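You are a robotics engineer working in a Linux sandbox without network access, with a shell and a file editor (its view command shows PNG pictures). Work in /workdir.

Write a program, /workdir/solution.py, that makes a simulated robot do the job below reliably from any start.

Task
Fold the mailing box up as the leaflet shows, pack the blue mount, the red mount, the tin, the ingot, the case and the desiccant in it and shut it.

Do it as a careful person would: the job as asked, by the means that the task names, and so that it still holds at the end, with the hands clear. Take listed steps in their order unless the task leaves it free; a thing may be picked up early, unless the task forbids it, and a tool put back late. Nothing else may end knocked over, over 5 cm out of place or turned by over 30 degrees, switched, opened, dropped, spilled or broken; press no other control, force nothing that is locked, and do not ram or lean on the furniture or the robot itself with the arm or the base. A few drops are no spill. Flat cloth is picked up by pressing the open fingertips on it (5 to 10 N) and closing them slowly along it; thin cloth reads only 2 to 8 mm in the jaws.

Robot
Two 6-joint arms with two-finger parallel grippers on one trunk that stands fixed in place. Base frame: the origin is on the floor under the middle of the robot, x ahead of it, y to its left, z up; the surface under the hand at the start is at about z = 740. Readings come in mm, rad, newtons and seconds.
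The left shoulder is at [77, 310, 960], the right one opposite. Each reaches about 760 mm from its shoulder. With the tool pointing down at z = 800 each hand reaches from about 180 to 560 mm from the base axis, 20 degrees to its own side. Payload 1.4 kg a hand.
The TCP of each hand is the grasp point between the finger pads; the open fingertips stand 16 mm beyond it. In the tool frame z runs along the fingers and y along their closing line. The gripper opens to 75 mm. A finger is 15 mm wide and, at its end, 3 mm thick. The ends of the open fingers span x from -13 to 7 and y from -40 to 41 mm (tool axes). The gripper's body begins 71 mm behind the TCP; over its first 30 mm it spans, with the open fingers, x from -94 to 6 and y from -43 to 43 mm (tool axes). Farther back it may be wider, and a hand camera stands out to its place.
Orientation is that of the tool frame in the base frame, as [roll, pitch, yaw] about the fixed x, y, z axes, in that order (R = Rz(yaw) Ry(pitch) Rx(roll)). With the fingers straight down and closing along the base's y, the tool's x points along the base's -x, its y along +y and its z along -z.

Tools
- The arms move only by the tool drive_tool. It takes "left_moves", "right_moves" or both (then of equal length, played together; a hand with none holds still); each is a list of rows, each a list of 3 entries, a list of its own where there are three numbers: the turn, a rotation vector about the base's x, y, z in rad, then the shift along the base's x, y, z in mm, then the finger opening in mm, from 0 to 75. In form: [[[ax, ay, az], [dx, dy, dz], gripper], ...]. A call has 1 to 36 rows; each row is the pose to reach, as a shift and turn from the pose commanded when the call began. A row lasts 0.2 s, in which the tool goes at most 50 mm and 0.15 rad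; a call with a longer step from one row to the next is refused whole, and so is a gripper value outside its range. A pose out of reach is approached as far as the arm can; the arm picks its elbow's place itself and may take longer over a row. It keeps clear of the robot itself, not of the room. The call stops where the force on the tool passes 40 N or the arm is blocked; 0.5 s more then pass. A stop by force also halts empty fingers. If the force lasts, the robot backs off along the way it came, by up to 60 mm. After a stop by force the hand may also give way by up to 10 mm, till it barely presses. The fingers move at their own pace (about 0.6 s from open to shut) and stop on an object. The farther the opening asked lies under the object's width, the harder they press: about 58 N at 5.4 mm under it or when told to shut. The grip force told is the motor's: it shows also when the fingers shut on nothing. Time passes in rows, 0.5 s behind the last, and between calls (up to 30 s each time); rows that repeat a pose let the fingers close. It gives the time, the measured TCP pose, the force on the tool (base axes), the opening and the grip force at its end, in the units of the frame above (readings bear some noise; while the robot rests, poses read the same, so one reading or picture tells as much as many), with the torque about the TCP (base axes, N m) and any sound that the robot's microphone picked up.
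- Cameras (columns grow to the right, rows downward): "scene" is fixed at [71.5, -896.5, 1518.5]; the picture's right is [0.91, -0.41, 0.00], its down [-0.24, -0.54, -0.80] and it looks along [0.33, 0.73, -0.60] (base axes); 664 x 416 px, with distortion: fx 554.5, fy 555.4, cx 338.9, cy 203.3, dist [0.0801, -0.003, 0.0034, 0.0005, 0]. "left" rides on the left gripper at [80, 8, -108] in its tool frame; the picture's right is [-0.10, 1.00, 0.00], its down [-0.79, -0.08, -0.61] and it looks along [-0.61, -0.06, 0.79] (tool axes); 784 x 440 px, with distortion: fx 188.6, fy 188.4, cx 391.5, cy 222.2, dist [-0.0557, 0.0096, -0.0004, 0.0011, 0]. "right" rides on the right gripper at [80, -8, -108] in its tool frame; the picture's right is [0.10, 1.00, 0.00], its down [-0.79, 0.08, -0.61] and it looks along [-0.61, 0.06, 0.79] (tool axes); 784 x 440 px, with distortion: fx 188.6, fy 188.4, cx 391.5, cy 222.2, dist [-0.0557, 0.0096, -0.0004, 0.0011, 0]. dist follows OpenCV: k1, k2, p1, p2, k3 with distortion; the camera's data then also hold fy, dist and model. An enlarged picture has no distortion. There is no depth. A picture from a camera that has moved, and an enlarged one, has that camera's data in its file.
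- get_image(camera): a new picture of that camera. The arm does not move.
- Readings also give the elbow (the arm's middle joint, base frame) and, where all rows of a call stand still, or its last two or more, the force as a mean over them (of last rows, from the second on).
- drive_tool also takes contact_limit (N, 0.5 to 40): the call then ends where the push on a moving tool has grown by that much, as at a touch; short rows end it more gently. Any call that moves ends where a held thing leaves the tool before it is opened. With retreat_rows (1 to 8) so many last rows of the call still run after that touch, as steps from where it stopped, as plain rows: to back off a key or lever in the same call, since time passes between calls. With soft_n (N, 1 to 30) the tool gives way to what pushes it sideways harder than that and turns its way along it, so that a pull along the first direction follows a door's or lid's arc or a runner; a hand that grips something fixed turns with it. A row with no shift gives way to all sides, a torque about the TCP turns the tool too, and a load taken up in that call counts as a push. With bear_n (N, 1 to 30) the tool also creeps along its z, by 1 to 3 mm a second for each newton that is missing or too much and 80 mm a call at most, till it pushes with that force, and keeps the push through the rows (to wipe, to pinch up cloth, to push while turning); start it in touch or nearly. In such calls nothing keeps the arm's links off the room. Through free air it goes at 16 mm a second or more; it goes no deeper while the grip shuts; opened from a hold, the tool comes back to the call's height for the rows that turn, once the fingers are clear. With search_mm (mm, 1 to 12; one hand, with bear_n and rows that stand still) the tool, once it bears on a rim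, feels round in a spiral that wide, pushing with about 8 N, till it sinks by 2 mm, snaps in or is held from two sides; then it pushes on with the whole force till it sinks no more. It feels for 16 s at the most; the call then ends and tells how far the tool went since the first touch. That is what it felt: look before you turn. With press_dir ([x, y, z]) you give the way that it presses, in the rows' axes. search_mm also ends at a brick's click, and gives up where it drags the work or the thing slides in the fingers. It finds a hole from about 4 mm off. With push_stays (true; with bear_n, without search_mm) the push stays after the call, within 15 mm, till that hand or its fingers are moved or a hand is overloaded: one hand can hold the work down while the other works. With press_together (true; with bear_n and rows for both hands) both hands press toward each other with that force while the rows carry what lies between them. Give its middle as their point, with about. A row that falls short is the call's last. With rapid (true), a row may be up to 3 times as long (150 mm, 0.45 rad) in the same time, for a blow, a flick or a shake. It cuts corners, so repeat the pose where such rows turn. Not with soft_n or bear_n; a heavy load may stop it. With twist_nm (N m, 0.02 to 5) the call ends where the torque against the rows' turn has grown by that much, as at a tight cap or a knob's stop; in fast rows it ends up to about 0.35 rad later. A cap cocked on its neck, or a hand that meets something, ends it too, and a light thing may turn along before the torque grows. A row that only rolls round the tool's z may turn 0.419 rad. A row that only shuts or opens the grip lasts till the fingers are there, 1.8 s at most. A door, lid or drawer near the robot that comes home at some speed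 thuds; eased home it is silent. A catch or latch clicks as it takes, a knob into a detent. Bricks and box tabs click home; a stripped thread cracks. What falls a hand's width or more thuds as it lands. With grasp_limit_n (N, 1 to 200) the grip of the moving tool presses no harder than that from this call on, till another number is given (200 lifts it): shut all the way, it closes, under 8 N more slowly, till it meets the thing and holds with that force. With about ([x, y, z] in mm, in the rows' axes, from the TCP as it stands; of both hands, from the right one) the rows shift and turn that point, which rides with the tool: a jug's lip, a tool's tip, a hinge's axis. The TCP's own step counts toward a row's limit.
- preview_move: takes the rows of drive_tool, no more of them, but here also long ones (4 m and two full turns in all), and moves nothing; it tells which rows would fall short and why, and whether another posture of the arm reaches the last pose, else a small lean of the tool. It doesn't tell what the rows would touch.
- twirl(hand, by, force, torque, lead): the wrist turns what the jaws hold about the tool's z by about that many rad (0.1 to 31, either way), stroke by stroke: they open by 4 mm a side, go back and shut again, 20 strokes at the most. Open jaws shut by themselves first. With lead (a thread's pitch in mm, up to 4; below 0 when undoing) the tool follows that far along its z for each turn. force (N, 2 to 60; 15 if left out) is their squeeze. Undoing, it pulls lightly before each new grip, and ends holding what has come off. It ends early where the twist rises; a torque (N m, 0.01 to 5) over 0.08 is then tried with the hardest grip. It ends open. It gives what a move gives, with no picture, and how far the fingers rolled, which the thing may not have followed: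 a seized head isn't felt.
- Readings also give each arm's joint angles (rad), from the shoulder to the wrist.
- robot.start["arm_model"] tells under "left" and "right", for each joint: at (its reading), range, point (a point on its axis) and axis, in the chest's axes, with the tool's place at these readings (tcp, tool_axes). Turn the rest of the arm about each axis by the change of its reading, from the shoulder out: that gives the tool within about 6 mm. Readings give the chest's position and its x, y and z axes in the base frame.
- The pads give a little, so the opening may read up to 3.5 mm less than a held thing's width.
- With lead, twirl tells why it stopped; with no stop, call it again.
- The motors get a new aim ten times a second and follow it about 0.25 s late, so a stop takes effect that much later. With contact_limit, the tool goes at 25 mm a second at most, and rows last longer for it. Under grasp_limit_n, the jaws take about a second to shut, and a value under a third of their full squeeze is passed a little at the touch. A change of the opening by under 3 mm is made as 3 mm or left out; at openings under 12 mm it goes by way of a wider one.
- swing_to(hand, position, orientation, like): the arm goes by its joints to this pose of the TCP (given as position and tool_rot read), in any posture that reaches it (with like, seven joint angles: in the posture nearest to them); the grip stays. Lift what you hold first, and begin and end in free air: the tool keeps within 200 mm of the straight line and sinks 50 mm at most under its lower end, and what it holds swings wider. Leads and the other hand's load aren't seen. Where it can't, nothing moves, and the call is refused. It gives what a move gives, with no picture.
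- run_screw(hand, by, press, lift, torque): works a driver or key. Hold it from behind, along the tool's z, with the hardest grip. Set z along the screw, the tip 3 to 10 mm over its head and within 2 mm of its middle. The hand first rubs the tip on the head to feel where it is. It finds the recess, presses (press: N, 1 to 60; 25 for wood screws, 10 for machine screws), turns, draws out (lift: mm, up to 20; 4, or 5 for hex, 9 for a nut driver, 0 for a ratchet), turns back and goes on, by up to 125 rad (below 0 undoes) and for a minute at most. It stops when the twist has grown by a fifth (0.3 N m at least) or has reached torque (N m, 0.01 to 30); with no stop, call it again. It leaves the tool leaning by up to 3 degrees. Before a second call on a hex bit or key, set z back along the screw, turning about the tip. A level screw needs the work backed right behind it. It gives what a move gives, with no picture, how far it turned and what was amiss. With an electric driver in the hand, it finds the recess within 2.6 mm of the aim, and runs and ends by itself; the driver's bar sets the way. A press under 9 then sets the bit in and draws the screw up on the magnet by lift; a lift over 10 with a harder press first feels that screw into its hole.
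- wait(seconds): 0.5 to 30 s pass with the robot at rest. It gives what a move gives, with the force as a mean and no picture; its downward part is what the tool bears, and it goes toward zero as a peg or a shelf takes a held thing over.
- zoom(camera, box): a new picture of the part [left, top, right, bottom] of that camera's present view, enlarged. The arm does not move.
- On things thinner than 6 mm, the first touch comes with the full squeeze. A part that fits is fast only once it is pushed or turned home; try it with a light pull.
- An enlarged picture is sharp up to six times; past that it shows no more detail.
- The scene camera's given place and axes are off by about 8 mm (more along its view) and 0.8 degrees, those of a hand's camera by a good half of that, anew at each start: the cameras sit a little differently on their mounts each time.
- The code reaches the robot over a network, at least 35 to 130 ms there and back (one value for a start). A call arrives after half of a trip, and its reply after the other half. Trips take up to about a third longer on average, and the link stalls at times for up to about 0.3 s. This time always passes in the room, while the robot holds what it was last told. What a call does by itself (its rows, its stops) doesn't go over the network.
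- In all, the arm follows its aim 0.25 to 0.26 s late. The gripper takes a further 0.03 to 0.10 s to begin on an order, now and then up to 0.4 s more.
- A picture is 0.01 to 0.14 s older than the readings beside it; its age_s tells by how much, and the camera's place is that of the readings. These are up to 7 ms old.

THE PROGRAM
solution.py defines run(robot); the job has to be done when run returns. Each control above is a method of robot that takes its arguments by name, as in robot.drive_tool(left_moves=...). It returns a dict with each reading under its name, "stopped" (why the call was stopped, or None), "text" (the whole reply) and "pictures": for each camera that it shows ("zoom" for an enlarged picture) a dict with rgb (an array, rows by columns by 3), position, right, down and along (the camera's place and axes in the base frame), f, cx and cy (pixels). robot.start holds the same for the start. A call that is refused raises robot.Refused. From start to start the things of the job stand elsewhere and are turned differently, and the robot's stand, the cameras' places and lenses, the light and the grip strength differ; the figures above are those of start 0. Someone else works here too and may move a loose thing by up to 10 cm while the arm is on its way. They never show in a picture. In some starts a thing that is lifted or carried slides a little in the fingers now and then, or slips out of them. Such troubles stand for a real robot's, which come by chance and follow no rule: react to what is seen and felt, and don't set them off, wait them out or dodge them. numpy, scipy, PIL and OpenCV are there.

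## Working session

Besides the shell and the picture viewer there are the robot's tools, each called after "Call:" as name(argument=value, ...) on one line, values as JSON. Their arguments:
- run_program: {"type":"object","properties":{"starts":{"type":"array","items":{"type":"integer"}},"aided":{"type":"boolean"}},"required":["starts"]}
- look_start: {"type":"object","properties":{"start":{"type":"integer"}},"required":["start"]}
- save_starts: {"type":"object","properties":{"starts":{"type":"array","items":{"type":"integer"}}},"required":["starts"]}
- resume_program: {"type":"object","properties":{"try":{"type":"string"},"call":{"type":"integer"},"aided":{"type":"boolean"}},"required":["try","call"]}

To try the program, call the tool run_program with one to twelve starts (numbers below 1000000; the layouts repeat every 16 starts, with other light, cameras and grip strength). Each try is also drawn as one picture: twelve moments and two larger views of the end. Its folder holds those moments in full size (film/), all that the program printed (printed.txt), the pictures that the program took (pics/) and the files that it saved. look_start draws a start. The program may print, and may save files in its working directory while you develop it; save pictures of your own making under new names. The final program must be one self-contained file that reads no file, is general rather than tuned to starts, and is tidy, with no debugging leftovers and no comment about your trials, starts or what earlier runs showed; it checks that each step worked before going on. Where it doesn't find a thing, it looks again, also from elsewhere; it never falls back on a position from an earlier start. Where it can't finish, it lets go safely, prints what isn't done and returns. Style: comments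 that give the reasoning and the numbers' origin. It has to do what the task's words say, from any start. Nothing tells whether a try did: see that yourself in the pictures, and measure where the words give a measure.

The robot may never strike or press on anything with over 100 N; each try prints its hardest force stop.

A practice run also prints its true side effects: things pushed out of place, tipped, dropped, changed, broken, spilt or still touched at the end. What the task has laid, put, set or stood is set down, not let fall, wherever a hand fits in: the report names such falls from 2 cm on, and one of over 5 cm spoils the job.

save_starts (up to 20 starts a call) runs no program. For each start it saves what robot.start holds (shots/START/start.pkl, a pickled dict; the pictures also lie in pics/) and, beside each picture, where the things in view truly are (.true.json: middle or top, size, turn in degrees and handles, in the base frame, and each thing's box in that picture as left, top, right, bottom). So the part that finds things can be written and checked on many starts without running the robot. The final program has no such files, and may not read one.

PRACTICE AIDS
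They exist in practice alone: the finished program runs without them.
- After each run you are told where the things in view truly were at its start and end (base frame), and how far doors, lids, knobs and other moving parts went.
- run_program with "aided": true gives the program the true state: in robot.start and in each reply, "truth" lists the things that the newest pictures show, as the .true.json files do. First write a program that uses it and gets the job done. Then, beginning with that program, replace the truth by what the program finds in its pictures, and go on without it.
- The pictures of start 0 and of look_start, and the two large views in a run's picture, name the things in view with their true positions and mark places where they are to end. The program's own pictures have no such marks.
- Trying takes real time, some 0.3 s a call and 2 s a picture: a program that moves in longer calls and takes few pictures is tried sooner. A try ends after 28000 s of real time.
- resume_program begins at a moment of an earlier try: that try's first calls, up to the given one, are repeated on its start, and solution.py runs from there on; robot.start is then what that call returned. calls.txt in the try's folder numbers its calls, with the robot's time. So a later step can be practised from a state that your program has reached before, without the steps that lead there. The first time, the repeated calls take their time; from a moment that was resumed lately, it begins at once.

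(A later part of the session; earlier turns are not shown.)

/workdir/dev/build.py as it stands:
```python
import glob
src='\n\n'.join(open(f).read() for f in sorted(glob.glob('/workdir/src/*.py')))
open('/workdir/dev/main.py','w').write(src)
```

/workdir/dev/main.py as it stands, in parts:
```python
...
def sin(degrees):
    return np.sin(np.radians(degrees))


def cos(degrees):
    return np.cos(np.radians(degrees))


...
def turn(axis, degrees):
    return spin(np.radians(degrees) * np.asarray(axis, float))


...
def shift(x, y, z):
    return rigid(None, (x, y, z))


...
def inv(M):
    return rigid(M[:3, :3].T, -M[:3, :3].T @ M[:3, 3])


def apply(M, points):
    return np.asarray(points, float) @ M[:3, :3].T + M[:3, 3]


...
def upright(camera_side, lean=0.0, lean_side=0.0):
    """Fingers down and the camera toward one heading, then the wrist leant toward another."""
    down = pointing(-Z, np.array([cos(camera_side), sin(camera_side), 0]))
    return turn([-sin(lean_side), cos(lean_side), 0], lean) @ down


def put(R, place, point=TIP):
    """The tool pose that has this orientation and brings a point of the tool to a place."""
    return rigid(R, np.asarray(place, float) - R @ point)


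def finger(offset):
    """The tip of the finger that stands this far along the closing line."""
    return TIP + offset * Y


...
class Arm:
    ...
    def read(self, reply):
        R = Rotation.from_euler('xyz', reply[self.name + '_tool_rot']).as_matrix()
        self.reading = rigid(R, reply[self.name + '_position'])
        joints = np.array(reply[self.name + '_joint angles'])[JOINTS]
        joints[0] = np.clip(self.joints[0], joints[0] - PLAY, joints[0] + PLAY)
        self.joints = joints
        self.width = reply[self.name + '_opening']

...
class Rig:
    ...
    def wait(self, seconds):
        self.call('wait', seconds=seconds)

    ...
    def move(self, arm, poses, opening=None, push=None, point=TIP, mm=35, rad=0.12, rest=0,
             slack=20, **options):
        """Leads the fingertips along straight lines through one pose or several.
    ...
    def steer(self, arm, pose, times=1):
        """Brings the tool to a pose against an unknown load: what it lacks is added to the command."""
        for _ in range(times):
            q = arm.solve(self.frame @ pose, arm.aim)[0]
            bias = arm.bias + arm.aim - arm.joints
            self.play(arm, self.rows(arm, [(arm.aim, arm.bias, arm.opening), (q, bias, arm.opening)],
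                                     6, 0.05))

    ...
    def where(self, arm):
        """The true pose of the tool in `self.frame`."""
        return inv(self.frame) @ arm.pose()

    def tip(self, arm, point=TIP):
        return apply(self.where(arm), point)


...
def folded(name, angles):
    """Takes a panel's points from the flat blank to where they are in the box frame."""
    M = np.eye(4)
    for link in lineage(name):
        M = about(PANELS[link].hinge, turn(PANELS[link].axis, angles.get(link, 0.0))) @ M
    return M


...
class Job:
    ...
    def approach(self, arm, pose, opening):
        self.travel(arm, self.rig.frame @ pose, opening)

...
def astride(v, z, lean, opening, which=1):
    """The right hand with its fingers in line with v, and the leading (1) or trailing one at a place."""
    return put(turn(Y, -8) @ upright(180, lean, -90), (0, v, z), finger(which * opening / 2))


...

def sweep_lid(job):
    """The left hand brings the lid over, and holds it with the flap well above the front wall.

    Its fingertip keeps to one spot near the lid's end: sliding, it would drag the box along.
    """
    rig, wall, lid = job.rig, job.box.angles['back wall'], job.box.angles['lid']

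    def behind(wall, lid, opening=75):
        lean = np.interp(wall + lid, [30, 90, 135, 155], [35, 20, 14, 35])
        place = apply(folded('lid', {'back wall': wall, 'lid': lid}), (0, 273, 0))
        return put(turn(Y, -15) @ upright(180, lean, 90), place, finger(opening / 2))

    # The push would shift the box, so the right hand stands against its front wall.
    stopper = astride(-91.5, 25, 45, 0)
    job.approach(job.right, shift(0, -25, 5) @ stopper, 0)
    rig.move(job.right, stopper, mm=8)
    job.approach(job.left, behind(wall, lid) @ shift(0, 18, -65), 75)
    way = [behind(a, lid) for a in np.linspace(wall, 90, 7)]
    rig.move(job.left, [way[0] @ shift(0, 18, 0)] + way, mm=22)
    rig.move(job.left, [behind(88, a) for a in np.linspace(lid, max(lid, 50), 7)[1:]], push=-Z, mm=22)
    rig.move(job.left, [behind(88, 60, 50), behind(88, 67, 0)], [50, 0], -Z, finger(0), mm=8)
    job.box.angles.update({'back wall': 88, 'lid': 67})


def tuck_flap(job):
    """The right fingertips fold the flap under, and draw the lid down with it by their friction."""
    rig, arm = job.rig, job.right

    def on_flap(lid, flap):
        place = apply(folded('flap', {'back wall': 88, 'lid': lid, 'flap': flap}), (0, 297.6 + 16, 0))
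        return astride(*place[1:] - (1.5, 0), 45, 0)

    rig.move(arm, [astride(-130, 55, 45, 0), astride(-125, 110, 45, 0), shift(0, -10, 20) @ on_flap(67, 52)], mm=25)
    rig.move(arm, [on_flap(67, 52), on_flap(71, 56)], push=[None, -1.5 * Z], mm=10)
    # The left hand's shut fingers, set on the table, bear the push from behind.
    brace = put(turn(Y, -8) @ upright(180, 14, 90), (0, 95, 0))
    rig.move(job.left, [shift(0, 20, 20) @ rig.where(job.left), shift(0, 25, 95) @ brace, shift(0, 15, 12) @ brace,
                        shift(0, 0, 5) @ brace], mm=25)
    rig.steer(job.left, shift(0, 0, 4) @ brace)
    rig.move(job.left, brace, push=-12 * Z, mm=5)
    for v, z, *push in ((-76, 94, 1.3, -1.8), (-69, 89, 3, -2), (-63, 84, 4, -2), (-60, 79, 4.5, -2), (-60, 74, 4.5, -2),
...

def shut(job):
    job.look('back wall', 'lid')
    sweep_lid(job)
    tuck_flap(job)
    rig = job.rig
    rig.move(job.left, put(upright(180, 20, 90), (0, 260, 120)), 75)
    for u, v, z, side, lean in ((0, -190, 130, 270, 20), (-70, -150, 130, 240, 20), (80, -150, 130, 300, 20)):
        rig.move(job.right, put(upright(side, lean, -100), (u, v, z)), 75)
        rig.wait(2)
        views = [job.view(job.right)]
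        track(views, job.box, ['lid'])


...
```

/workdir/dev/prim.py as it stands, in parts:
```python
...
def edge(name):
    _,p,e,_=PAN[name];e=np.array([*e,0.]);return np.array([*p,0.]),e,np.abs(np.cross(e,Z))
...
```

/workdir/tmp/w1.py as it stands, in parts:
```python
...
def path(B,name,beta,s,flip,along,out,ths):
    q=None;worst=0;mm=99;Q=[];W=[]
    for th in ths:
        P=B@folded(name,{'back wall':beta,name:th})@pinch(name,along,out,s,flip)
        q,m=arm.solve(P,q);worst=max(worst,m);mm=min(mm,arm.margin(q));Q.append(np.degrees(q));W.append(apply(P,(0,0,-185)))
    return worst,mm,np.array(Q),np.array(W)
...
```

```bash
cd /workdir && cat src/g_fold.py src/z_run.py dev/exp.py; cat dev/fl.sh dev/mv.sh dev/lg.sh; ls runs | tail -8
```

```text
# ---------------------------------------------------------------- ways to handle card

def spring_back(top):
    """The angle that a crease keeps when it has been held at `top` for 5 s; measured."""
    return (top - 13) / 1.5


def pinch(name, along, out, slant, flip):
    """The tool on the flat blank with a panel between its fingers, which come from its free edge.

    `along` and `out` place the fingertips from the hinge's middle. `slant` turns the tool in the
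    panel's plane, and `flip` (1 or -1) tells to which side the camera stands.
    """
    panel = PANELS[name]
    way = -(cos(slant) * panel.out + sin(slant) * panel.along)
    return put(pointing(way, flip * np.cross(Z, way)), panel.hinge + along * panel.along + out * panel.out)


def repeat(job, what, hinges, done, act, tries=4, **look):
    """Acts and looks till a step is done."""
    for _ in range(tries):
        if done():
            return
        try:
            act()
        except Failed:
            job.let_go()
        job.look(*hinges, **look)
    if not done():
        raise Failed(what)


def drag(job, way):
    """Shifts the flat blank under a lightly pressed fingertip. It can't be turned like that."""
    rig, arm, start = job.rig, job.left, job.box.pose
    middle, goal = apply(start, (0, 0, CARD)), shift(*way) @ start
    leans = [put(upright(180, lean, 180), middle) for lean in (0, 10, 20, 30)]
    press = inv(start) @ next((pose for pose in leans if arm.solve(shift(0, 0, 60) @ pose)[1] < 1), leans[-1])
    job.approach(arm, shift(0, 0, 15) @ press, 0)
    rig.move(arm, [press, press], push=[None, -6 * Z], mm=6)
    pull = 2.5 * unit(way @ start[:3, :3])  # against the friction of card on wood
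    rig.move(arm, inv(start) @ goal @ press, push=pull - 6 * Z, mm=12)
    rig.move(arm, shift(0, 0, 30) @ rig.where(arm), mm=15)
    job.settle(goal)


def bring(job, goal, mm, degrees):
    """Sees to it that the box is near a pose; it is carried there by a side that is up."""
    def there():
        far, angle = gap(job.box.pose, goal)
        return far < mm and np.degrees(angle) < degrees

    def act():
        if job.box.angles['near side'] > 60:
            held = grab(job, 'near side', -10, 24, 0, 1)
        elif gap(job.box.pose, goal)[0] > mm:
            return drag(job, goal[:3, 3] - job.box.pose[:3, 3])
        else:
            held = grab(job, 'far side', 10, 24, -20, -1)
        carry(job, held, goal)
        release(job, job.left, held)

    repeat(job, 'the box could not be brought to its place', [], there, act, 5)


def carry(job, held, goal):
    """Moves the box over the table by the panel that the left hand holds at the pose `held`."""
    job.rig.move(job.left, [held, inv(job.box.pose) @ goal @ held], mm=15, rad=0.06)
    job.settle(goal)


def clamp(job, arm, poses, opening=0):
    """Shuts the fingers on a panel. Card reads about 1.4 mm, nothing reads 0."""
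    job.rig.move(arm, poses, opening, rest=3)
    if arm.width < 0.5:
        raise Failed('no card is in the fingers')


def release(job, arm, pose):
    job.rig.move(arm, pose, 25, rest=1)
    job.rig.move(arm, pose @ shift(0, 0, -50))


def fork(job, name, flip):
    """Bends up a panel that lies too flat to be pinched.

    The outer finger slides over the table against the panel's edge. The inner one comes down on
    the card inside the crease, and its friction bears the squeeze. The hand then leans about
    the inner finger, and the outer one takes the edge up with it.
    """
    rig, arm, panel = job.rig, job.left, PANELS[name]
    angle = max(job.box.angles[name], 0)
    job.forks += 1
    first, along = ((-4.2, 10), (-3.5, 0), (-5, 18))[job.forks % 3]
    first, top = (first, 22) if angle < 7 else (-1, 27)
    edge = panel.hinge + along * panel.along + panel.length * cos(angle) * panel.out - CARD / 2 * Z
    outer, inner = finger(-flip * 37.5), finger(flip * 37.5)

    def tool(lean, place, point):
        return put((folded(name, {name: 90 + lean}) @ pinch(name, 0, 0, 0, flip))[:3, :3], place, point)

    job.approach(arm, tool(-8, edge + 7 * panel.out + (15 + panel.length * sin(angle)) * Z, outer), 75)
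    way = [tool(-8, edge + out * panel.out, outer) for out in (7, 7, -6)]
    rig.move(arm, way, push=[None, -3 * Z, -3 * Z - panel.out], point=outer, mm=8)
    pivot = rig.tip(arm, outer) * (1, 1, 0) - 75 * panel.out + CARD * Z
    force = -21 * Z - 7 * panel.out
    rig.move(arm, [tool(first - 1, pivot, inner), tool(first, pivot, inner)], push=[force / 5, force], point=inner,
             mm=10, rad=0.04)
    rig.grip(arm, panel.length * cos(angle) - 6, 0, grasp_limit_n=13)
    width = arm.width
    inner = finger(flip * width / 2)
    pivot += (75 - width) / 2 * panel.out
    rig.move(arm, tool(top, pivot, inner), push=-18 * Z - 2.5 * panel.out, point=inner, rad=0.08)
    job.w = (width, arm.width, first, along)
    rig.wait(3)
    job.box.angles[name] = angle + 14
    job.w += (arm.width,)
    inner = finger(flip * arm.width / 2)
    pivot = rig.tip(arm, inner) * (1, 1, 0) + CARD * Z
    rig.move(arm, tool(top, pivot + 4 * Z, inner), [arm.width + 6], point=inner, mm=25, grasp_limit_n=200)
    rig.move(arm, [tool(top / 2, pivot + height * Z, inner) for height in (15, 60)], 75)


def scoop(job, name, along, slant, flip):
    """Pinches a half raised panel from above: the closing outer finger stands it upright.

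    Gives how far from the hinge the fingertips hold it.
    """
    rig, arm, panel = job.rig, job.left, PANELS[name]
    angle, low = job.box.angles[name], 7.5 * sin(abs(slant))
    reach, rise = panel.length * cos(angle), panel.length * sin(angle) - CARD / 2
    tool = folded(name, {name: 90}) @ pinch(name, along, 0, slant, flip)

    def at(out, height):
        return shift(*(out * panel.out + (height + low - CARD / 2) * Z)) @ tool

    job.approach(arm, at(reach / 2, rise + 20), reach + 16)
    rig.move(arm, at(reach / 2, CARD), push=-2 * Z, mm=12)
    # The hand rises as it shuts, so that the panel's edge stays at one height on the finger.
    widths = [share * reach for share in (1, 0.75, 0.5, 0.3)]
    edges = [panel.length * unit(np.array([width, rise])) for width in widths]
    way = [at(out - width / 2, height - rise + 0.5) for (out, height), width in zip(edges, widths)]
    clamp(job, arm, way + [at(8, edges[-1][1] - rise + 3.5)] * 2, widths + [0, 0])
    return rig.tip(arm)[2] - CARD / 2


def grab(job, name, along, out, slant, flip):
    """Pinches a panel that stands more or less upright; gives the tool's pose."""
    held = folded(name, {name: min(90, job.box.angles[name] + 4)}) @ pinch(name, along, out, slant, flip)
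    job.approach(job.left, held @ shift(0, 0, -55), 30)
    job.rig.move(job.left, held, mm=20)
    clamp(job, job.left, held)
    return held


def stand_up(job, side, along, slant, flip, lean_at, end_at):
    """One move toward raising a side, as its present angle allows.

    It is leant far inward at the box pose `lean_at`, since it springs back by 60 degrees.
    """
    rig, arm, name = job.rig, job.left, side + ' side'
    if job.box.angles[name] < 29:
        fork(job, name, flip)
        return
    if job.box.angles[name] < 58:
        out = scoop(job, name, along, slant, flip)
    else:
        out = PANELS[name].length - 26
        grab(job, name, along, out, slant, flip)

    def at(angle):
        return folded(name, {name: angle}) @ pinch(name, along, out, slant, flip)

    top = 149
    carry(job, at(90), lean_at)
    rig.move(arm, [at(a) for a in np.linspace(90, top, 5)], push=-2 * Z, rad=0.08)
    rig.wait(6)
    rest = spring_back(top)
    # The ears slide off the walls' edges meanwhile, and stay bent outward a little.
    job.box.angles.update({name: rest, side + ' front ear': -9, side + ' back ear': -9})
    rig.move(arm, [at(a) for a in np.linspace(top, rest + 6, 5)[1:]], push=-Z, rad=0.1)
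    carry(job, at(rest + 6), end_at)
    release(job, arm, at(rest + 6))


def hold(job, arm, place, R, force):
    """Holds the box down with the shut fingers of one hand."""
    pose = put(R, (*place, CARD))
    job.approach(arm, shift(0, 0, 15) @ pose, 0)
    job.rig.move(arm, [pose, pose], push=[-2 * Z, -force * Z], mm=8)


def unhold(job, arm):
    job.rig.move(arm, shift(0, 0, 30) @ job.rig.where(arm), mm=20)


def bend(job, name, grip, first, top, angles=None):
    """Pinches a panel that stands free and turns it about its crease to `top`.

    Where the wrist can't lie along the panel, the fingers come at the angle `first`, and turn the
    panel that far as they shut. `angles` are those that other hinges are to have meanwhile.
    """
    rig, arm, now = job.rig, job.left, job.box.angles[name]

    def at(angle):
        return folded(name, {**job.box.angles, **(angles or {}), name: angle}) @ pinch(name, *grip)

    first = max(now, first)
    over = shift(*0.7 * (apply(at(now), TIP) - apply(at(first), TIP))) @ at(first)
    job.approach(arm, over @ shift(0, 0, -50), 40)
    rig.move(arm, over, mm=20)
    clamp(job, arm, at(first))
    rig.move(arm, [at(a) for a in np.linspace(first, top, 9)[1:]], rad=0.12)
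    rig.wait(5)
    job.box.angles[name] = rest = spring_back(top)
    rig.move(arm, [at(a) for a in np.linspace(top, max(rest, first), 4)[1:]], rad=0.13)
    release(job, arm, at(max(rest, first)))


def turn_ear(job, side, end):
    """Turns an ear inward from above. The wrist's roll does not reach a straight front ear."""
    s, flip, first = 1 if side == 'far' else -1, *((1, 20) if end == 'front' else (-1, 0))
    stand = {side + ' side': min(86, job.box.angles[side + ' side'] + 4)}
    bend(job, f'{side} {end} ear', (5 * s, 42, 90 * s, flip), first, 147, stand)


def tip_tray(job, wall, held, top):
    """Creases the front or back wall by tipping the tray over it, held by a side."""
    job.rig.move(job.left, [tipped(wall, a) @ held for a in np.linspace(0, top, 7)], push=-2 * Z, rad=0.08)
    job.rig.wait(4)
    job.rig.move(job.left, [tipped(wall, a) @ held for a in np.linspace(top, 0, 6)[1:]], rad=0.1)


def tipped(wall, angle):
    """The box's tray, tipped up about the hinge of its front or back wall."""
    return inv(folded(wall, {wall: angle}))
# ---------------------------------------------------------------- the job

STEPS = [gauge, clear_way, fold_far_side, fold_near_side, fold_front_ears, crease_front_wall,
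         fold_front_wall, fold_back_ears, fold_back_wall, fold_wings, fold_flap, pack, shut]
"""dev harness: logs, checkpoints, truth comparison"""
import sys,os,glob,pickle,time,traceback,inspect
import main
from main import *
from draw import draw
np.set_printoptions(precision=1,suppress=True,linewidth=200)
import cfg
LOG=open('log.txt','w');FULL=open('full.txt','w');N=[0];T={};NOW={};TM=[0]
def say(*a): print(f'[{N[0]} {TM[0]:.0f}s]',*a,file=LOG,flush=True)
main.say=say
def who():
    f=sys._getframe(2);o=[]
    while f and len(o)<2:
        if f.f_code.co_filename.endswith(('main.py','cfg.py')) and f.f_code.co_name not in('call','play','move','swing','grip','steer','view','wait','travel','approach','rise','clamp','<listcomp>'): o.append(f.f_code.co_name+(f':{f.f_lineno}' if not o else ''))
        f=f.f_back
    return '<'.join(o)
TRUE={n:'mailing box '+n.replace('near','left').replace('far','right').replace('wing','lid wing').replace('flap','lid flap') for n in HINGES}
_call=Rig.call
def call(s,name,**k):
    try: r=_call(s,name,**k)
    except Failed: N[0]+=1;raise
    print(N[0]+1,name,np.round(s.left.command[:3,3],1),np.round(s.right.command[:3,3],1),np.degrees(s.left.aim+s.left.bias),r['text'] if name!='get_image' else '',file=FULL,flush=True);N[0]+=1;TM[0]=r.get('t',TM[0])
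    if 'truth' in r and r.get('pictures'):
        for t in r['truth']: T[t['name']]=t;NOW[t['name']]=t
    if name=='drive_tool':
        a=s.left if 'left_moves' in k else s.right
        ex=[l for l in r['text'].split('\n') if not l.startswith(('t:','left_','right_','chest','left joints','right joints'))]
        say('   ',who(),a.name[0],'tip',s.tip(a),'lag',s.tip(a)-apply(inv(s.frame)@a.pose(a.aim),TIP),'o',a.width,'F',r[a.name+'_contact_force'],'m',round(a.margin(a.joints)),r['stopped'] or '',*[e[:200] for e in ex])
        if cfg.FILM and any(w in who() for w in cfg.FILM): film(s)
    return r
Rig.call=call
SC={}
def film(s,p=(0,0,20),w=110):
    if not SC: return
    v=SC['v'];c=v.project(apply(s.frame,p)[None])[0][0];c=np.clip(c,[w,w*.62],[663-w,415-w*.62])
    r=s.robot.zoom(camera='scene',box=[int(x) for x in(c[0]-w,c[1]-w*.62,c[0]+w,c[1]+w*.62)]);N[0]+=1
    t={t['name']:t for t in r.get('truth',[])}
    for c in getattr(cfg,'CAMS',[]):
        t.update({t['name']:t for t in s.robot.get_image(camera=c).get('truth',[])});N[0]+=1
    b=t.get('mailing box',{})
    say('      film',{''.join(w[0] for w in n.split()):t[m]['now'] for n,m in TRUE.items() if m in t and abs(t[m]['now'])>1},b.get('centre'),b.get('yaw'))
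_track=main.track
def track(views,box,hinges):
    d=pickle.dumps(([(v.picture,v.pose) for v in views],box.pose,dict(box.angles),hinges,dict(NOW)))
    t0=time.process_time();p0=box.place;ok=_track(views,box,hinges);b=NOW.get('mailing box')
    err={n:(round(box.angles[n]),NOW[m]['now']) for n,m in TRUE.items() if m in NOW and (n in hinges or abs(box.angles[n]-NOW[m]['now'])>3)}
    e=box.place-[*b['centre'][:2],b['yaw']] if b else np.zeros(3)
    say('LOOK',who(),ok,box.place,'moved',box.place-p0,'err',e,'ev',np.array(evidence(views,box)),err or {n:round(box.angles[n]) for n in hinges},f'{time.process_time()-t0:.1f}s')
    os.makedirs('looks',exist_ok=True);open(f'looks/{N[0]:04d}.pkl','wb').write(d);NOW.clear()
    return ok
main.track=track
_vi=View.__init__
def vi(s,p,pose): _vi(s,p,pose);s.picture=p
View.__init__=vi
def wrapf(name,after):
    f=getattr(main,name)
    def g(*a,**k):
        r=f(*a,**k);after(r,*a,**k);return r
    setattr(main,name,g)
wrapf('fit_arm',lambda r,arm,box,s,d,n,f=None: f is not None and say('FIT',arm.name,r,arm.errors,box.place))
wrapf('measure_room',lambda r,job,v: say('ROOM',job.near,job.far,job.leaflet_end,job.offset))
def itemerr(job): return [(i.name[:4],i.pose[:2,3]-T[i.name]['centre'][:2] if i.name in T else i.pose[:2,3],*([] if i.round or i.name not in T else [round(wrap(heading(i.pose[:3,0])-T[i.name]['yaw'],180))])) for i in job.items if i.pose is not None]
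wrapf('survey',lambda r,job: say('SURVEY',*itemerr(job)))
wrapf('spy',lambda r,job,item,t: say('SPY',r,[e for e in itemerr(job) if e[0]==item.name[:4]]))
wrapf('transfer',lambda r,job,item,g: say('TRANSFER',item.name,r,item.pose[:3,3]))
_lg=Job.let_go
def lg(s): say('LETGO');film(s.rig);_lg(s)
Job.let_go=lg
wrapf('fork',lambda r,job,n,*a: say('FORK',n,job.w,round(job.box.angles[n])))
def fi(s,*a):
    Exception.__init__(s,*a);f=sys._getframe(1);o=[]
    while f and len(o)<5: o.append(f'{f.f_code.co_name}:{f.f_lineno}');f=f.f_back
    say('RAISE',str(a[0]).replace('stopped in ','')[:190],*o[1:])
Failed.__init__=fi
Arm.unsure=False
def key(r): return f"{r['t']:.1f}_{r['left_position'][0]:.0f}_{r['right_position'][1]:.0f}"
def run(robot):
    first=0
    if robot.start['t']==0:
        job=Job(robot);p=robot.start['pictures']['scene'];SC['v']=View(p,camera_pose(p));SC['v'].picture=None
    else:
        c=[pickle.load(open(f,'rb')) for f in glob.glob('/workdir/runs/*/ck_*.pkl') if abs(float(f.split('_')[-1][:-4])-robot.start['t'])<cfg.TOL]
        d=min(c,key=lambda d:np.abs(d[0].left.reading[:3,3]-robot.start['left_position']).sum()+np.abs(d[0].right.reading[:3,3]-robot.start['right_position']).sum()+abs(d[5]-robot.start['t']))
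        job,name,N[0],sc,t,TM[0]=d;SC.update(sc);T.update(t);job.rig.robot=robot;first=[s.__name__ for s in STEPS].index(name) if name!='end' else len(STEPS)
        for it,new in zip(job.items,make_items()): it.slot=new.slot
    steps=cfg.steps(main,STEPS,first)
    try:
        for i,step in enumerate(steps+[None]):
            name=step.__name__ if step else (STEPS[STEPS.index(steps[-1])+1].__name__ if steps[-1] in STEPS[:-1] else cfg.NEXT)
            job.rig.robot=None;pickle.dump((job,name,N[0],SC,T,TM[0]),open(f'ck_{name}_{N[0]}_{TM[0]:.1f}.pkl','wb'));job.rig.robot=robot
            say('STEP',name,f'cpu {time.process_time():.0f}')
            if step: step(job)
        say('DONE')
    except Exception as e:
        say('FAILED',repr(e),*traceback.format_tb(e.__traceback__)[-4:] if not isinstance(e,Failed) else [f.name+':'+str(f.lineno) for f in traceback.extract_tb(e.__traceback__)]);film(job.rig)
#!/bin/bash
# fl.sh RUNDIR from to : moves with the film on the same line
bash /workdir/dev/mv.sh $1 $2 $3 260 | sed "s/'fw': 8[0-9.]*, 'wt/'wt/; s/'wt': [0-9.]*,* *//; s/'iw': [0-9.]*,* *//; s/'[nf]s': [0-9.]*,* *//g; s/'[nf][fb]e': [0-9.]*,* *//g; s/'//g; s/\.0,/,/g; s/, 741.0\]/]/; s/<[a-z_]* / /; s/ m [0-9]* *$//" | awk '/ film /{sub(/^[^ ]* [^ ]* film/,""); printf "%s",$0; next} {sub(/ [0-9]*s\]/,"]"); printf "\n%s",$0}'; echo
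#!/bin/bash
awk -v a=$2 -v b=$3 '{n=substr($1,2)+0} n>=a&&n<=b' /workdir/runs/$1/log.txt | grep '\]     ' | sed 's/  */ /g; s/<stand_up//; s/<act//; s/stops so far.*//' | cut -c1-${4:-150}
#!/bin/bash
# lg.sh RUN [from-step] [width]
for r in /workdir/runs/$1*; do echo "== $(basename $r)"; grep -v '\]     ' $r/log.txt | sed -n "/STEP ${2:-}/,\$p" | sed 's/look:[0-9]*[a-z_<>]* //; s/np.float64//g; s/ 0\.[0-9]s$//; s/array//g; s/  */ /g' | cut -c1-${3:-190}; done
079_start7
080_start7
081_start0
081_start10
081_start3
081_start7
082_start0
083_start0
```

```bash
cd /workdir && bash dev/fl.sh 083_start0 855 960; ls runs/083_start0/pics | tail -50; cat dev/mont.py
```

```text
[855] sweep_lid:1753 r tip [ 3.7 -117.6 166.4] lag [ 3.7 -1.1 1.5] o 0.0 F [3.9, -2, 1.8]
[856] sweep_lid:1753 r tip [ 1.4 -116.4 34.8] lag [1.4 0.1 4.8] o 0.0 F [-4.8, -2.2, 3.0]
[857] sweep_lid:1754 r tip [ 0.1 -92.6 28.8] lag [ 0.2 -1. 3.9] o 0.0 F [-0.7, -1, 2.3]
[858] sweep_lid:1755 l tip [-17.2 272.5 162.4] lag [-0.6 -1.9 -2.4] o 75.0 F [3.6, 2.5, 0.5]
[859] sweep_lid:1755 l tip [-16. 273.8 149.8] lag [ 0.6 -0.6 2.4] o 75.0 F [1.6, 0.6, 1.6]
[860] sweep_lid:1757 l tip [ -4.1 50.9 198.6] lag [-0.9 6.2 -1.3] o 75.0 F [-10.2, 4.3, -4.7]
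[861] sweep_lid:1758 l tip [ -2.7 -42.5 153. ] lag [ 0.2 7.1 -0.7] o 75.0 F [7.9, -5, 3.1]
[862] sweep_lid:1759 l tip [ -3.6 -38.2 111.6] lag [-3.6 -1.4 2.5] o 0.0 F [0.2, -0.7, 3.1]
[863] tuck_flap:1771 r tip [ -2.4 -87.7 131.8] lag [-2.4 -1.6 -0.4] o 0.0 F [0.5, -1, -5.0] {l: 65.2, f: 52.7, nw: 90, } [401, 45] 1.0
[866] tuck_flap:1772 r tip [ -1.4 -82.3 99.2] lag [-1.4 -2.6 -0.6] o 0.0 F [-2.9, -0.1, 2.8] {l: 67.1, f: 55.9, nw: 90, } [401, 45] 1.0
[869] tuck_flap:1775 l tip [-1.7 95.6 5.4] lag [-1.7 0.6 0.4] o 0.0 F [-6.9, 3, 1.9] {bw: 90.5, l: 67.2, f: 55.9, } [401, 45] 1.0
[872] tuck_flap:1777 l tip [-0.1 95.8 3.8] lag [-0.1 0.8 -0.2] o 0.0 F [-2.7, 2, 0.5] {bw: 90.5, l: 67.2, f: 55.9, } [401, 45] 1.0
[875] tuck_flap:1778 l tip [-0.6 97.4 0.4] lag [-0.6 2.4 0.4] o 0.0 F [5.7, -1.1, 11.3] {bw: 90.4, l: 67.2, f: 55.9, } [401, 45] 1.0
[878] tuck_flap:1781 r tip [ -1.7 -78.4 93.3] lag [-1.7 -2.4 -0.7] o 0.0 F [-1.3, -1.6, 1.0] {bw: 86.5, l: 72.7, f: 59.9, } [401, 45] 1.0
[881] tuck_flap:1781 r tip [ -1.7 -72.6 89. ] lag [-1.7 -3.6 -0. ] o 0.0 F [-1.3, -3.7, 2.4] {bw: 86.4, f: 77.3, } [401, 45] 1.0
[884] tuck_flap:1781 r tip [ -1.4 -67.4 83.3] lag [-1.4 -4.4 -0.7] o 0.0 F [-2.4, -6.7, 2.6] {bw: 86.3, f: 74.7, } [401, 45] 1.0
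[887] tuck_flap:1781 r tip [ -1.3 -68.6 77.6] lag [-1.2 -8.6 -1.4] o 0.0 F [-2.5, -6, 3.1] {bw: 86.3, f: 69.2, } [401, 45] 1.0
[890] tuck_flap:1781 r tip [ -1.6 -69.8 72.5] lag [-1.6 -9.8 -1.5] o 0.0 F [-0.6, -8.5, 3.3] {bw: 86.5, f: 64.1, } [401, 45] 1.0
[893] tuck_flap:1781 r tip [ -1.5 -70.3 68.5] lag [ -1.5 -10.3 -0.5] o 0.0 F [-1.3, -7.9, 4.3] {bw: 86.7, f: 58.8, } [401, 45] 1.0
[896] tuck_flap:1781 r tip [ -2. -70.6 63.9] lag [-2. -9.6 0.9] o 0.0 F [-0.3, -8.4, 5.3] {bw: 86.8, f: 51, } [401, 45] 1.0
[899] tuck_flap:1781 r tip [ -1.9 -70.8 61.8] lag [-1.9 -7.8 4.8] o 0.0 F [-2, -9.3, 7.2] {bw: 86.9, f: 44.6, } [401, 45] 1.0
[902] tuck_flap:1781 r tip [ -1.9 -70.9 61.7] lag [-1.9 -5.9 10.7] o 0.0 F [0.6, -7.8, 7.8] {bw: 86.9, f: 44.3, } [401, 45] 1.0
[906] tuck_flap:1783 r tip [ -1.1 -89.5 57.9] lag [-1.1 2.5 -1.1] o 0.0 F [1.3, 0.9, -0.4] {bw: 87.1, f: 46.4, } [401, 46] 1.0
[910] tuck_flap:1785 r tip [ 0.7 -71.2 84.4] lag [ 0.7 -16.2 -0.6] o 0.0 F [0.2, -4.5, 1.0] {bw: 87, l: 73, f: 81.7, } [401, 45] 1.0
[913] tuck_flap:1786 r tip [ -0. -73.7 52.3] lag [ 0. -18.7 2.3] o 0.0 F [0, -3.3, 8.1] {bw: 87, f: 90.8, } [401, 46] 1.0
[917] tuck_flap:1788 r tip [ -1.3 -74.4 79.2] lag [-1.2 -0.7 -3.1] o 0.0 F [1.5, 0.5, -1.8] {bw: 86.9, f: 89.3, } [401, 46] 1.0
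[920] tuck_flap:1789 l tip [ -0.1 114. 16.5] lag [-0.1 -1. -3.5] o 0.0 F [0.5, -1, -2.6] {bw: 86, f: 88, } [401, 45] 1.0
[923] shut:1798 l tip [ 0.2 255.5 120.8] lag [ 0.2 -4.5 0.8] o 75.0 F [2.3, -0.4, -1.0]
[924] shut:1800 r tip [ 1.7 -189.3 129. ] lag [ 1.7 0.7 -1. ] o 74.8 F [4.3, 2.5, -0.1]
[927] shut:1800 r tip [ -70.2 -150.4 128.3] lag [-0.2 -0.4 -1.7] o 74.8 F [5.2, 0.6, 0.9]
[930] shut:1800 r tip [ 78.9 -148.9 129.7] lag [-1.1 1.1 -0.3] o 74.8 F [3.7, 3.9, -0.4]
953_zoom.json
953_zoom.png
954_right.json
954_right.png
956_zoom.json
956_zoom.png
957_right.json
957_right.png
959_zoom.json
959_zoom.png
960_right.json
960_right.png
962_zoom.json
962_zoom.png
963_right.json
963_right.png
965_zoom.json
965_zoom.png
966_right.json
966_right.png
968_zoom.json
968_zoom.png
969_right.json
969_right.png
972_zoom.json
972_zoom.png
973_right.json
973_right.png
977_zoom.json
977_zoom.png
978_right.json
978_right.png
980_zoom.json
980_zoom.png
981_right.json
981_right.png
984_zoom.json
984_zoom.png
985_right.json
985_right.png
987_zoom.json
987_zoom.png
988_right.json
988_right.png
992_right.json
992_right.png
995_right.json
995_right.png
998_right.json
998_right.png
import cv2,numpy as np,glob,sys
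run,pat,cols,w=sys.argv[1],sys.argv[2],int(sys.argv[3]),int(sys.argv[4])
f=sorted(glob.glob(f'/workdir/runs/{run}/{pat}'))
if len(sys.argv)>5: f=eval('f['+sys.argv[5]+']') if ':' in sys.argv[5] else [f[int(i)] for i in sys.argv[5].split(',')]
h=int(w*.62);ims=[]
for n in f:
    im=cv2.imread(n);s=min(w/im.shape[1],h/im.shape[0]);im=cv2.resize(im,None,fx=s,fy=s,interpolation=cv2.INTER_AREA if s<1 else cv2.INTER_CUBIC)
    o=np.zeros((h,w,3),np.uint8);o[:im.shape[0],:im.shape[1]]=im[:h,:w];cv2.putText(o,n.split('/')[-1][:-4],(4,16),0,.55,(0,255,255),2);ims.append(o)
while len(ims)%cols: ims.append(ims[0]*0)
cv2.imwrite('/workdir/tmp/m0.png',np.vstack([np.hstack(ims[i:i+cols]) for i in range(0,len(ims),cols)]))
```

```bash
cd /workdir && python3 dev/mont.py 083_start0 'pics/*zoom.png' 4 460 -19:
```

```text
(no output)
```

View /workdir/tmp/m0.png

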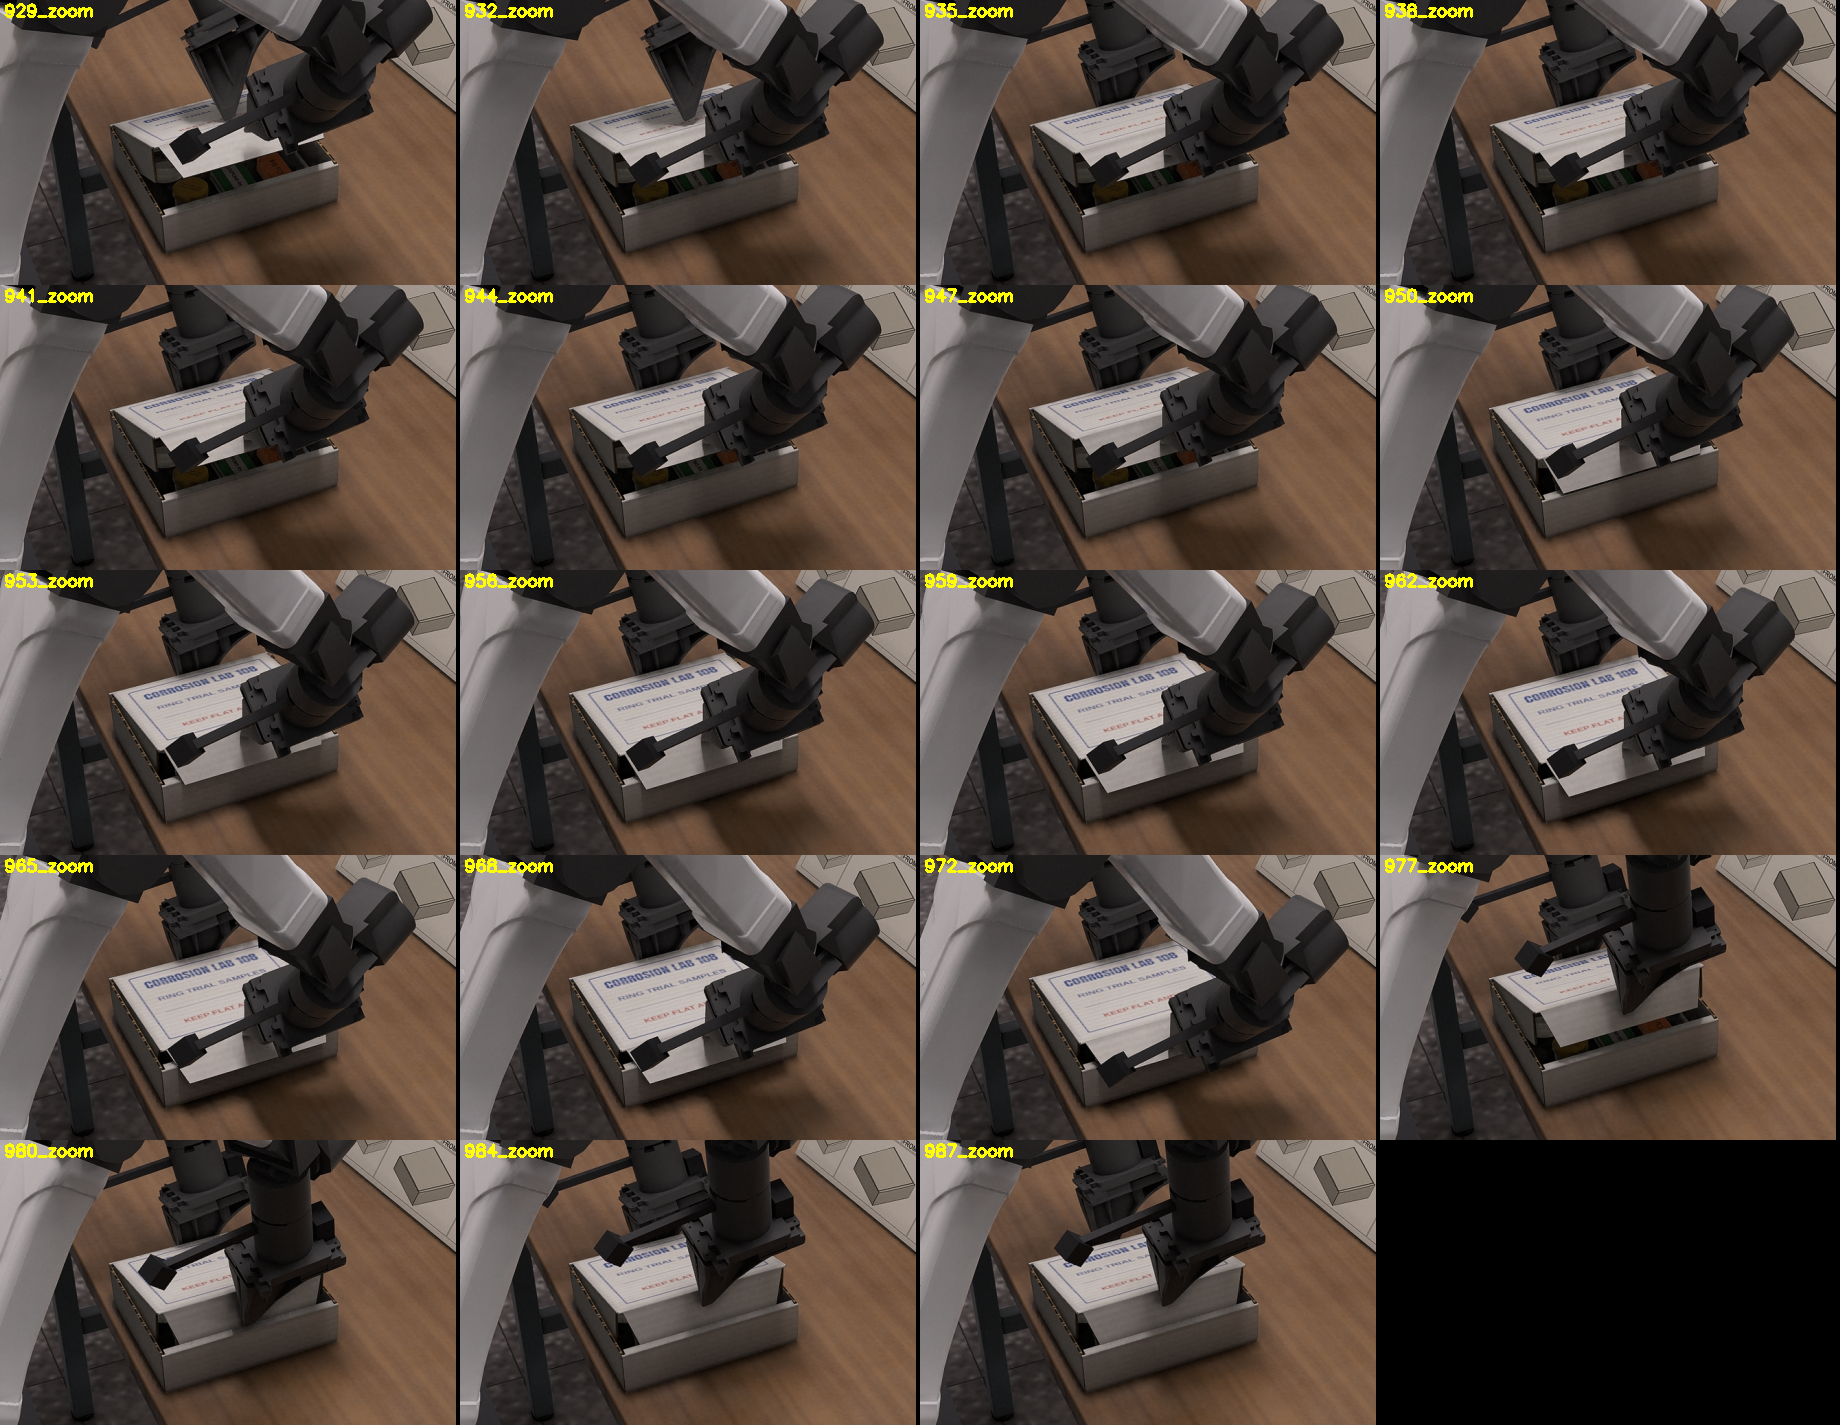

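```bash
cd /workdir && cat dev/ed.py && cat > tmp/e1.py <<'EOF'
import sys; sys.path.insert(0,'/workdir/dev')
from ed import *
s=open('/workdir/src/h_steps.py').read()
i=s.index('def sweep_lid(job):'); j=s.index('def shut(job):')
new='''def sweep_lid(job):
    """The left hand brings the lid over, and holds it with the flap well above the front wall.

    While the lid is steep, the fingertip keeps to one spot of it: sliding, it would drag the box.
    """
    rig, wall, lid = job.rig, job.box.angles['back wall'], job.box.angles['lid']

    def behind(wall, lid, opening=75, out=139):
        lean = np.interp(wall + lid, [30, 90, 135, 155], [35, 20, 14, 35])
        place = apply(folded('lid', {'back wall': wall, 'lid': lid}), (0, 134.3 + out, 0))
        return put(turn(Y, -15) @ upright(180, lean, 90), place, finger(opening / 2))

    # The push would shift the box, so the right hand stands against its front wall.
    stopper = astride(-91.5, 25, 45, 0)
    job.approach(job.right, shift(0, -25, 5) @ stopper, 0)
    rig.move(job.right, stopper, mm=8)
    job.approach(job.left, behind(wall, lid) @ shift(0, 18, -65), 75)
    way = [behind(a, lid) for a in np.linspace(wall, 90, 7)]
    rig.move(job.left, [way[0] @ shift(0, 18, 0)] + way, mm=22)
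    rig.move(job.left, [behind(88, a) for a in np.linspace(lid, max(lid, 50), 7)[1:]], push=-Z, mm=22)
    rig.move(job.left, [behind(88, 60, 50, 120), behind(88, 67, 0, 100)], [50, 0], -Z, finger(0), mm=8)
    job.box.angles.update({'back wall': 88, 'lid': 67})


def cupped(lid, flap, past):
    """The open right hand with one fingertip on the lid, and the other `past` the flap's edge."""
    angles = {'back wall': 87, 'lid': lid, 'flap': flap}
    _, v, z = apply(folded('flap', angles), (0, 337, 0))
    poses = [astride(v + past * sin(lean), z - past * cos(lean), lean, 75, -1) for lean in range(40)]
    return min(poses, key=lambda pose: abs(apply(inv(folded('lid', angles)) @ pose, finger(37.5))[2]))


def tuck_flap(job):
    """One finger takes the lid down, while the other leads the flap's edge in like a shoehorn."""
    rig, arm, leading, trailing = job.rig, job.right, finger(37.5), finger(-37.5)
    _, v, z = apply(folded('lid', {'back wall': 88, 'lid': 68}), (0, 284, 0))
    rig.move(arm, [astride(-130, 55, 45, 0), astride(-130, 130, 45, 0)], mm=25)
    rig.move(arm, [astride(v - 15, z + 25, 35, 75), astride(v, z, 35, 75)], 75, [None, -Z], leading, mm=15)
    # The left hand's shut fingers, set on the table, bear the push from behind.
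    brace = put(turn(Y, -8) @ upright(180, 14, 90), (0, 95, 0))
    rig.move(job.left, [shift(0, 20, 20) @ rig.where(job.left), shift(0, 25, 95) @ brace, shift(0, 15, 12) @ brace,
                        shift(0, 0, 5) @ brace], mm=25)
    rig.steer(job.left, shift(0, 0, 4) @ brace)
    rig.move(job.left, brace, push=-12 * Z, mm=5)
    rig.move(arm, shift(0, -10, 3) @ cupped(69, 53, 9), push=-Z, point=leading, mm=10)
    for *state, push in ((69, 62, 10, 1.5), (70, 76, 10, 2.5), (71, 90, 10, 3.5), (73, 104, 8, 4)):
        rig.move(arm, cupped(*state), push=push * Y - Z, point=trailing, mm=5, rest=1)
        say('WANT', apply(cupped(*state), trailing), 'IS', rig.tip(arm, trailing), apply(cupped(*state), leading), rig.tip(arm, leading))
    rig.steer(arm, cupped(74, 106, 6))
    say('IS', rig.tip(arm, trailing), rig.tip(arm, leading))
    for v, z, lean in ((-70, 54, 15), (-71, 54, 9), (-80, 57, 3)):
        rig.steer(arm, astride(v, z, lean, 75, -1))
        say('IS', rig.tip(arm, trailing), rig.tip(arm, leading))
    rig.move(arm, [astride(-45, 52, -6, 75), astride(-45, 50, -6, 75)], push=[-2 * Z, -4 * Z], point=leading, mm=6, rest=2)
    say('IS', rig.tip(arm, trailing), rig.tip(arm, leading))
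    rig.wait(6)
    rig.move(arm, shift(0, 0, 30) @ rig.where(arm), mm=8)
    rig.move(job.left, [brace, shift(0, 20, 20) @ brace], mm=15)
    job.box.angles.update({'back wall': 87, 'lid': 92, 'flap': 84, 'near wing': 90, 'far wing': 90})


'''
open('/workdir/src/h_steps.py','w').write(s[:i]+new+s[j:])
EOF
python3 tmp/e1.py && python3 dev/build.py && cd dev && python3 -c "
from main import *
np.set_printoptions(precision=1,suppress=True)
for s in ((69,53,9),(69,62,10),(70,76,10),(71,90,10),(73,104,8),(74,106,6),(78,105,0)):
    p=cupped(*s);print(s,apply(p,finger(-37.5)),apply(p,finger(37.5)),np.degrees(np.arcsin(p[1,2])).round())
"
```

```text
def sub(p,*pairs):
    p='/workdir/src/'+p if '/' not in p else p
    s=open(p).read()
    for a,b in zip(pairs[::2],pairs[1::2]):
        assert s.count(a)==1,(p,a,s.count(a))
        s=s.replace(a,b)
    open(p,'w').write(s)
def cut(p,a,b,new):
    """replaces from the start of a up to the start of b (None: the end)"""
    p='/workdir/src/'+p if '/' not in p else p
    s=open(p).read();assert s.count(a)==1,(a,s.count(a));i=s.index(a);j=len(s) if b is None else s.index(b,i+1)
    open(p,'w').write(s[:i]+new+s[j:])
(69, 53, 9) [  0.  -94.   88.9] [ -1.5 -19.8  99.2] 8.0
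(69, 62, 10) [  0.  -90.   82.7] [ -2.2 -16.6  98.1] 12.0
(70, 76, 10) [  0.  -83.4  72.8] [ -2.9 -11.3  93.2] 16.0
(71, 90, 10) [  0.  -75.2  64.9] [-3.4 -4.3 89.1] 19.0
(73, 104, 8) [  0.  -67.5  58.4] [-3.2  3.8 81.3] 18.0
(74, 106, 6) [  0.  -67.   57.3] [-3.2  4.3 80.3] 18.0
(78, 105, 0) [  0.  -70.1  52. ] [-3.1  1.6 73.7] 17.0
```

Call:
resume_program(try="081_start0", call=842, aided=true)

```text
start 0: the program ran to its end; ended at 1509 s after 83 calls; force stops 0; side effects: none; picture: runs/084_start0/film.png
truly, at the start (base frame, mm): mailing box middle [472.0, 135.0, 741.0], turned -4.0 degrees; blue mount middle [483.0, -168.0, 749.0], turned -172.0 degrees; mailing box inside top [472.0, 136.0, 743.0], turned -4.0 degrees; red mount middle [461.0, -232.0, 749.0], turned -87.0 degrees; tin middle [357.0, -108.0, 750.0], turned 60.0 degrees; ingot middle [621.0, -52.0, 748.0], turned 140.0 degrees; case middle [346.0, -244.0, 749.0], turned -65.0 degrees; desiccant middle [504.0, -103.0, 751.0], turned 147.0 degrees; mailing box left lid wing middle [376.0, 361.0, 741.0], turned to 0.0 degrees (shut 90.0, open 0.0); mailing box lid flap middle [493.0, 451.0, 741.0], turned to 0.0 degrees (shut 90.0, open 0.0); mailing box lid middle [486.0, 351.0, 741.0], turned to 0.0 degrees (shut 90.0, open 0.0); mailing box left back ear middle [359.0, 253.0, 741.0], turned to 0.0 degrees (shut 90.0, open 0.0); mailing box inner wall middle [461.0, -30.0, 741.0], turned to 0.0 degrees (shut 90.0, open 0.0); mailing box left front ear middle [345.0, 30.0, 741.0], turned to -0.0 degrees (shut 90.0, open 0.0); mailing box wall top middle [463.0, -3.0, 741.0], turned to -0.0 degrees (shut 90.0, open 0.0); mailing box back wall middle [479.0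, 245.0, 741.0], turned to -0.0 degrees (shut 90.0, open 0.0)
truly, at the end (base frame, mm): mailing box middle [401.0, 45.0, 741.0], turned 1.0 degrees; blue mount middle [454.0, 89.0, 752.0], turned -140.0 degrees; ingot middle [455.0, 19.0, 751.0], turned 91.0 degrees; case middle [406.0, 21.0, 752.0], turned -89.0 degrees; mailing box wall top middle [403.0, -39.0, 790.0], turned to 80.8 degrees (shut 90.0, open 0.0); mailing box front wall middle [403.0, -42.0, 766.0], turned to 89.5 degrees (shut 90.0, open 0.0); mailing box inner wall middle [403.0, -35.0, 767.0], turned to 98.3 degrees (shut 90.0, open 0.0); mailing box lid flap middle [403.0, -30.0, 765.0], turned to 85.6 degrees (shut 90.0, open 0.0); mailing box right side middle [498.0, 47.0, 766.0], turned to 89.5 degrees (shut 90.0, open 0.0); mailing box back wall middle [400.0, 133.0, 766.0], turned to 87.5 degrees (shut 90.0, open 0.0); mailing box right lid wing middle [494.0, 51.0, 768.0], turned to 88.3 degrees (shut 90.0, open 0.0); mailing box lid middle [401.0, 52.0, 787.0], turned to 94.2 degrees (shut 90.0, open 0.0); mailing box right back ear middle [470.0, 130.0, 766.0], turned to 89.4 degrees (shut 90.0, open 0.0); mailing box left back ear middle [330.0, 127.0, 766.0], turned to 89.4 degrees (shut 90.0, open 0.0); mailing box left lid wing middle [309.0, 48.0, 768.0], turned to 90.0 degrees (shut 90.0, open 0.0); mailing box left side middle [305.0, 43.0, 766.0], turned to 89.7 degrees (shut 90.0, open 0.0)
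truly, parts that move: mailing box left lid wing turns from 90 (shut) to 0 (open) degrees: 0 at the start, 0 to 90 on the way, 90 at the end; mailing box lid flap turns from 90 (shut) to 0 (open) degrees: 0 at the start, 0 to 102.2 on the way, 85.6 at the end; mailing box lid turns from 90 (shut) to 0 (open) degrees: 0 at the start, -1.3 to 94.2 on the way, 94.2 at the end; mailing box left back ear turns from 90 (shut) to 0 (open) degrees: 0 at the start, 0 to 90 on the way, 89.4 at the end; mailing box inner wall turns from 90 (shut) to 0 (open) degrees: 0 at the start, 0 to 98.3 on the way, 98.3 at the end; mailing box left front ear turns from 90 (shut) to 0 (open) degrees: -0 at the start, -0 to 89.6 on the way, 89.6 at the end; mailing box wall top turns from 90 (shut) to 0 (open) degrees: -0 at the start, -0 to 80.8 on the way, 80.8 at the end; mailing box back wall turns from 90 (shut) to 0 (open) degrees: -0 at the start, -0 to 90.5 on the way, 87.5 at the end
```

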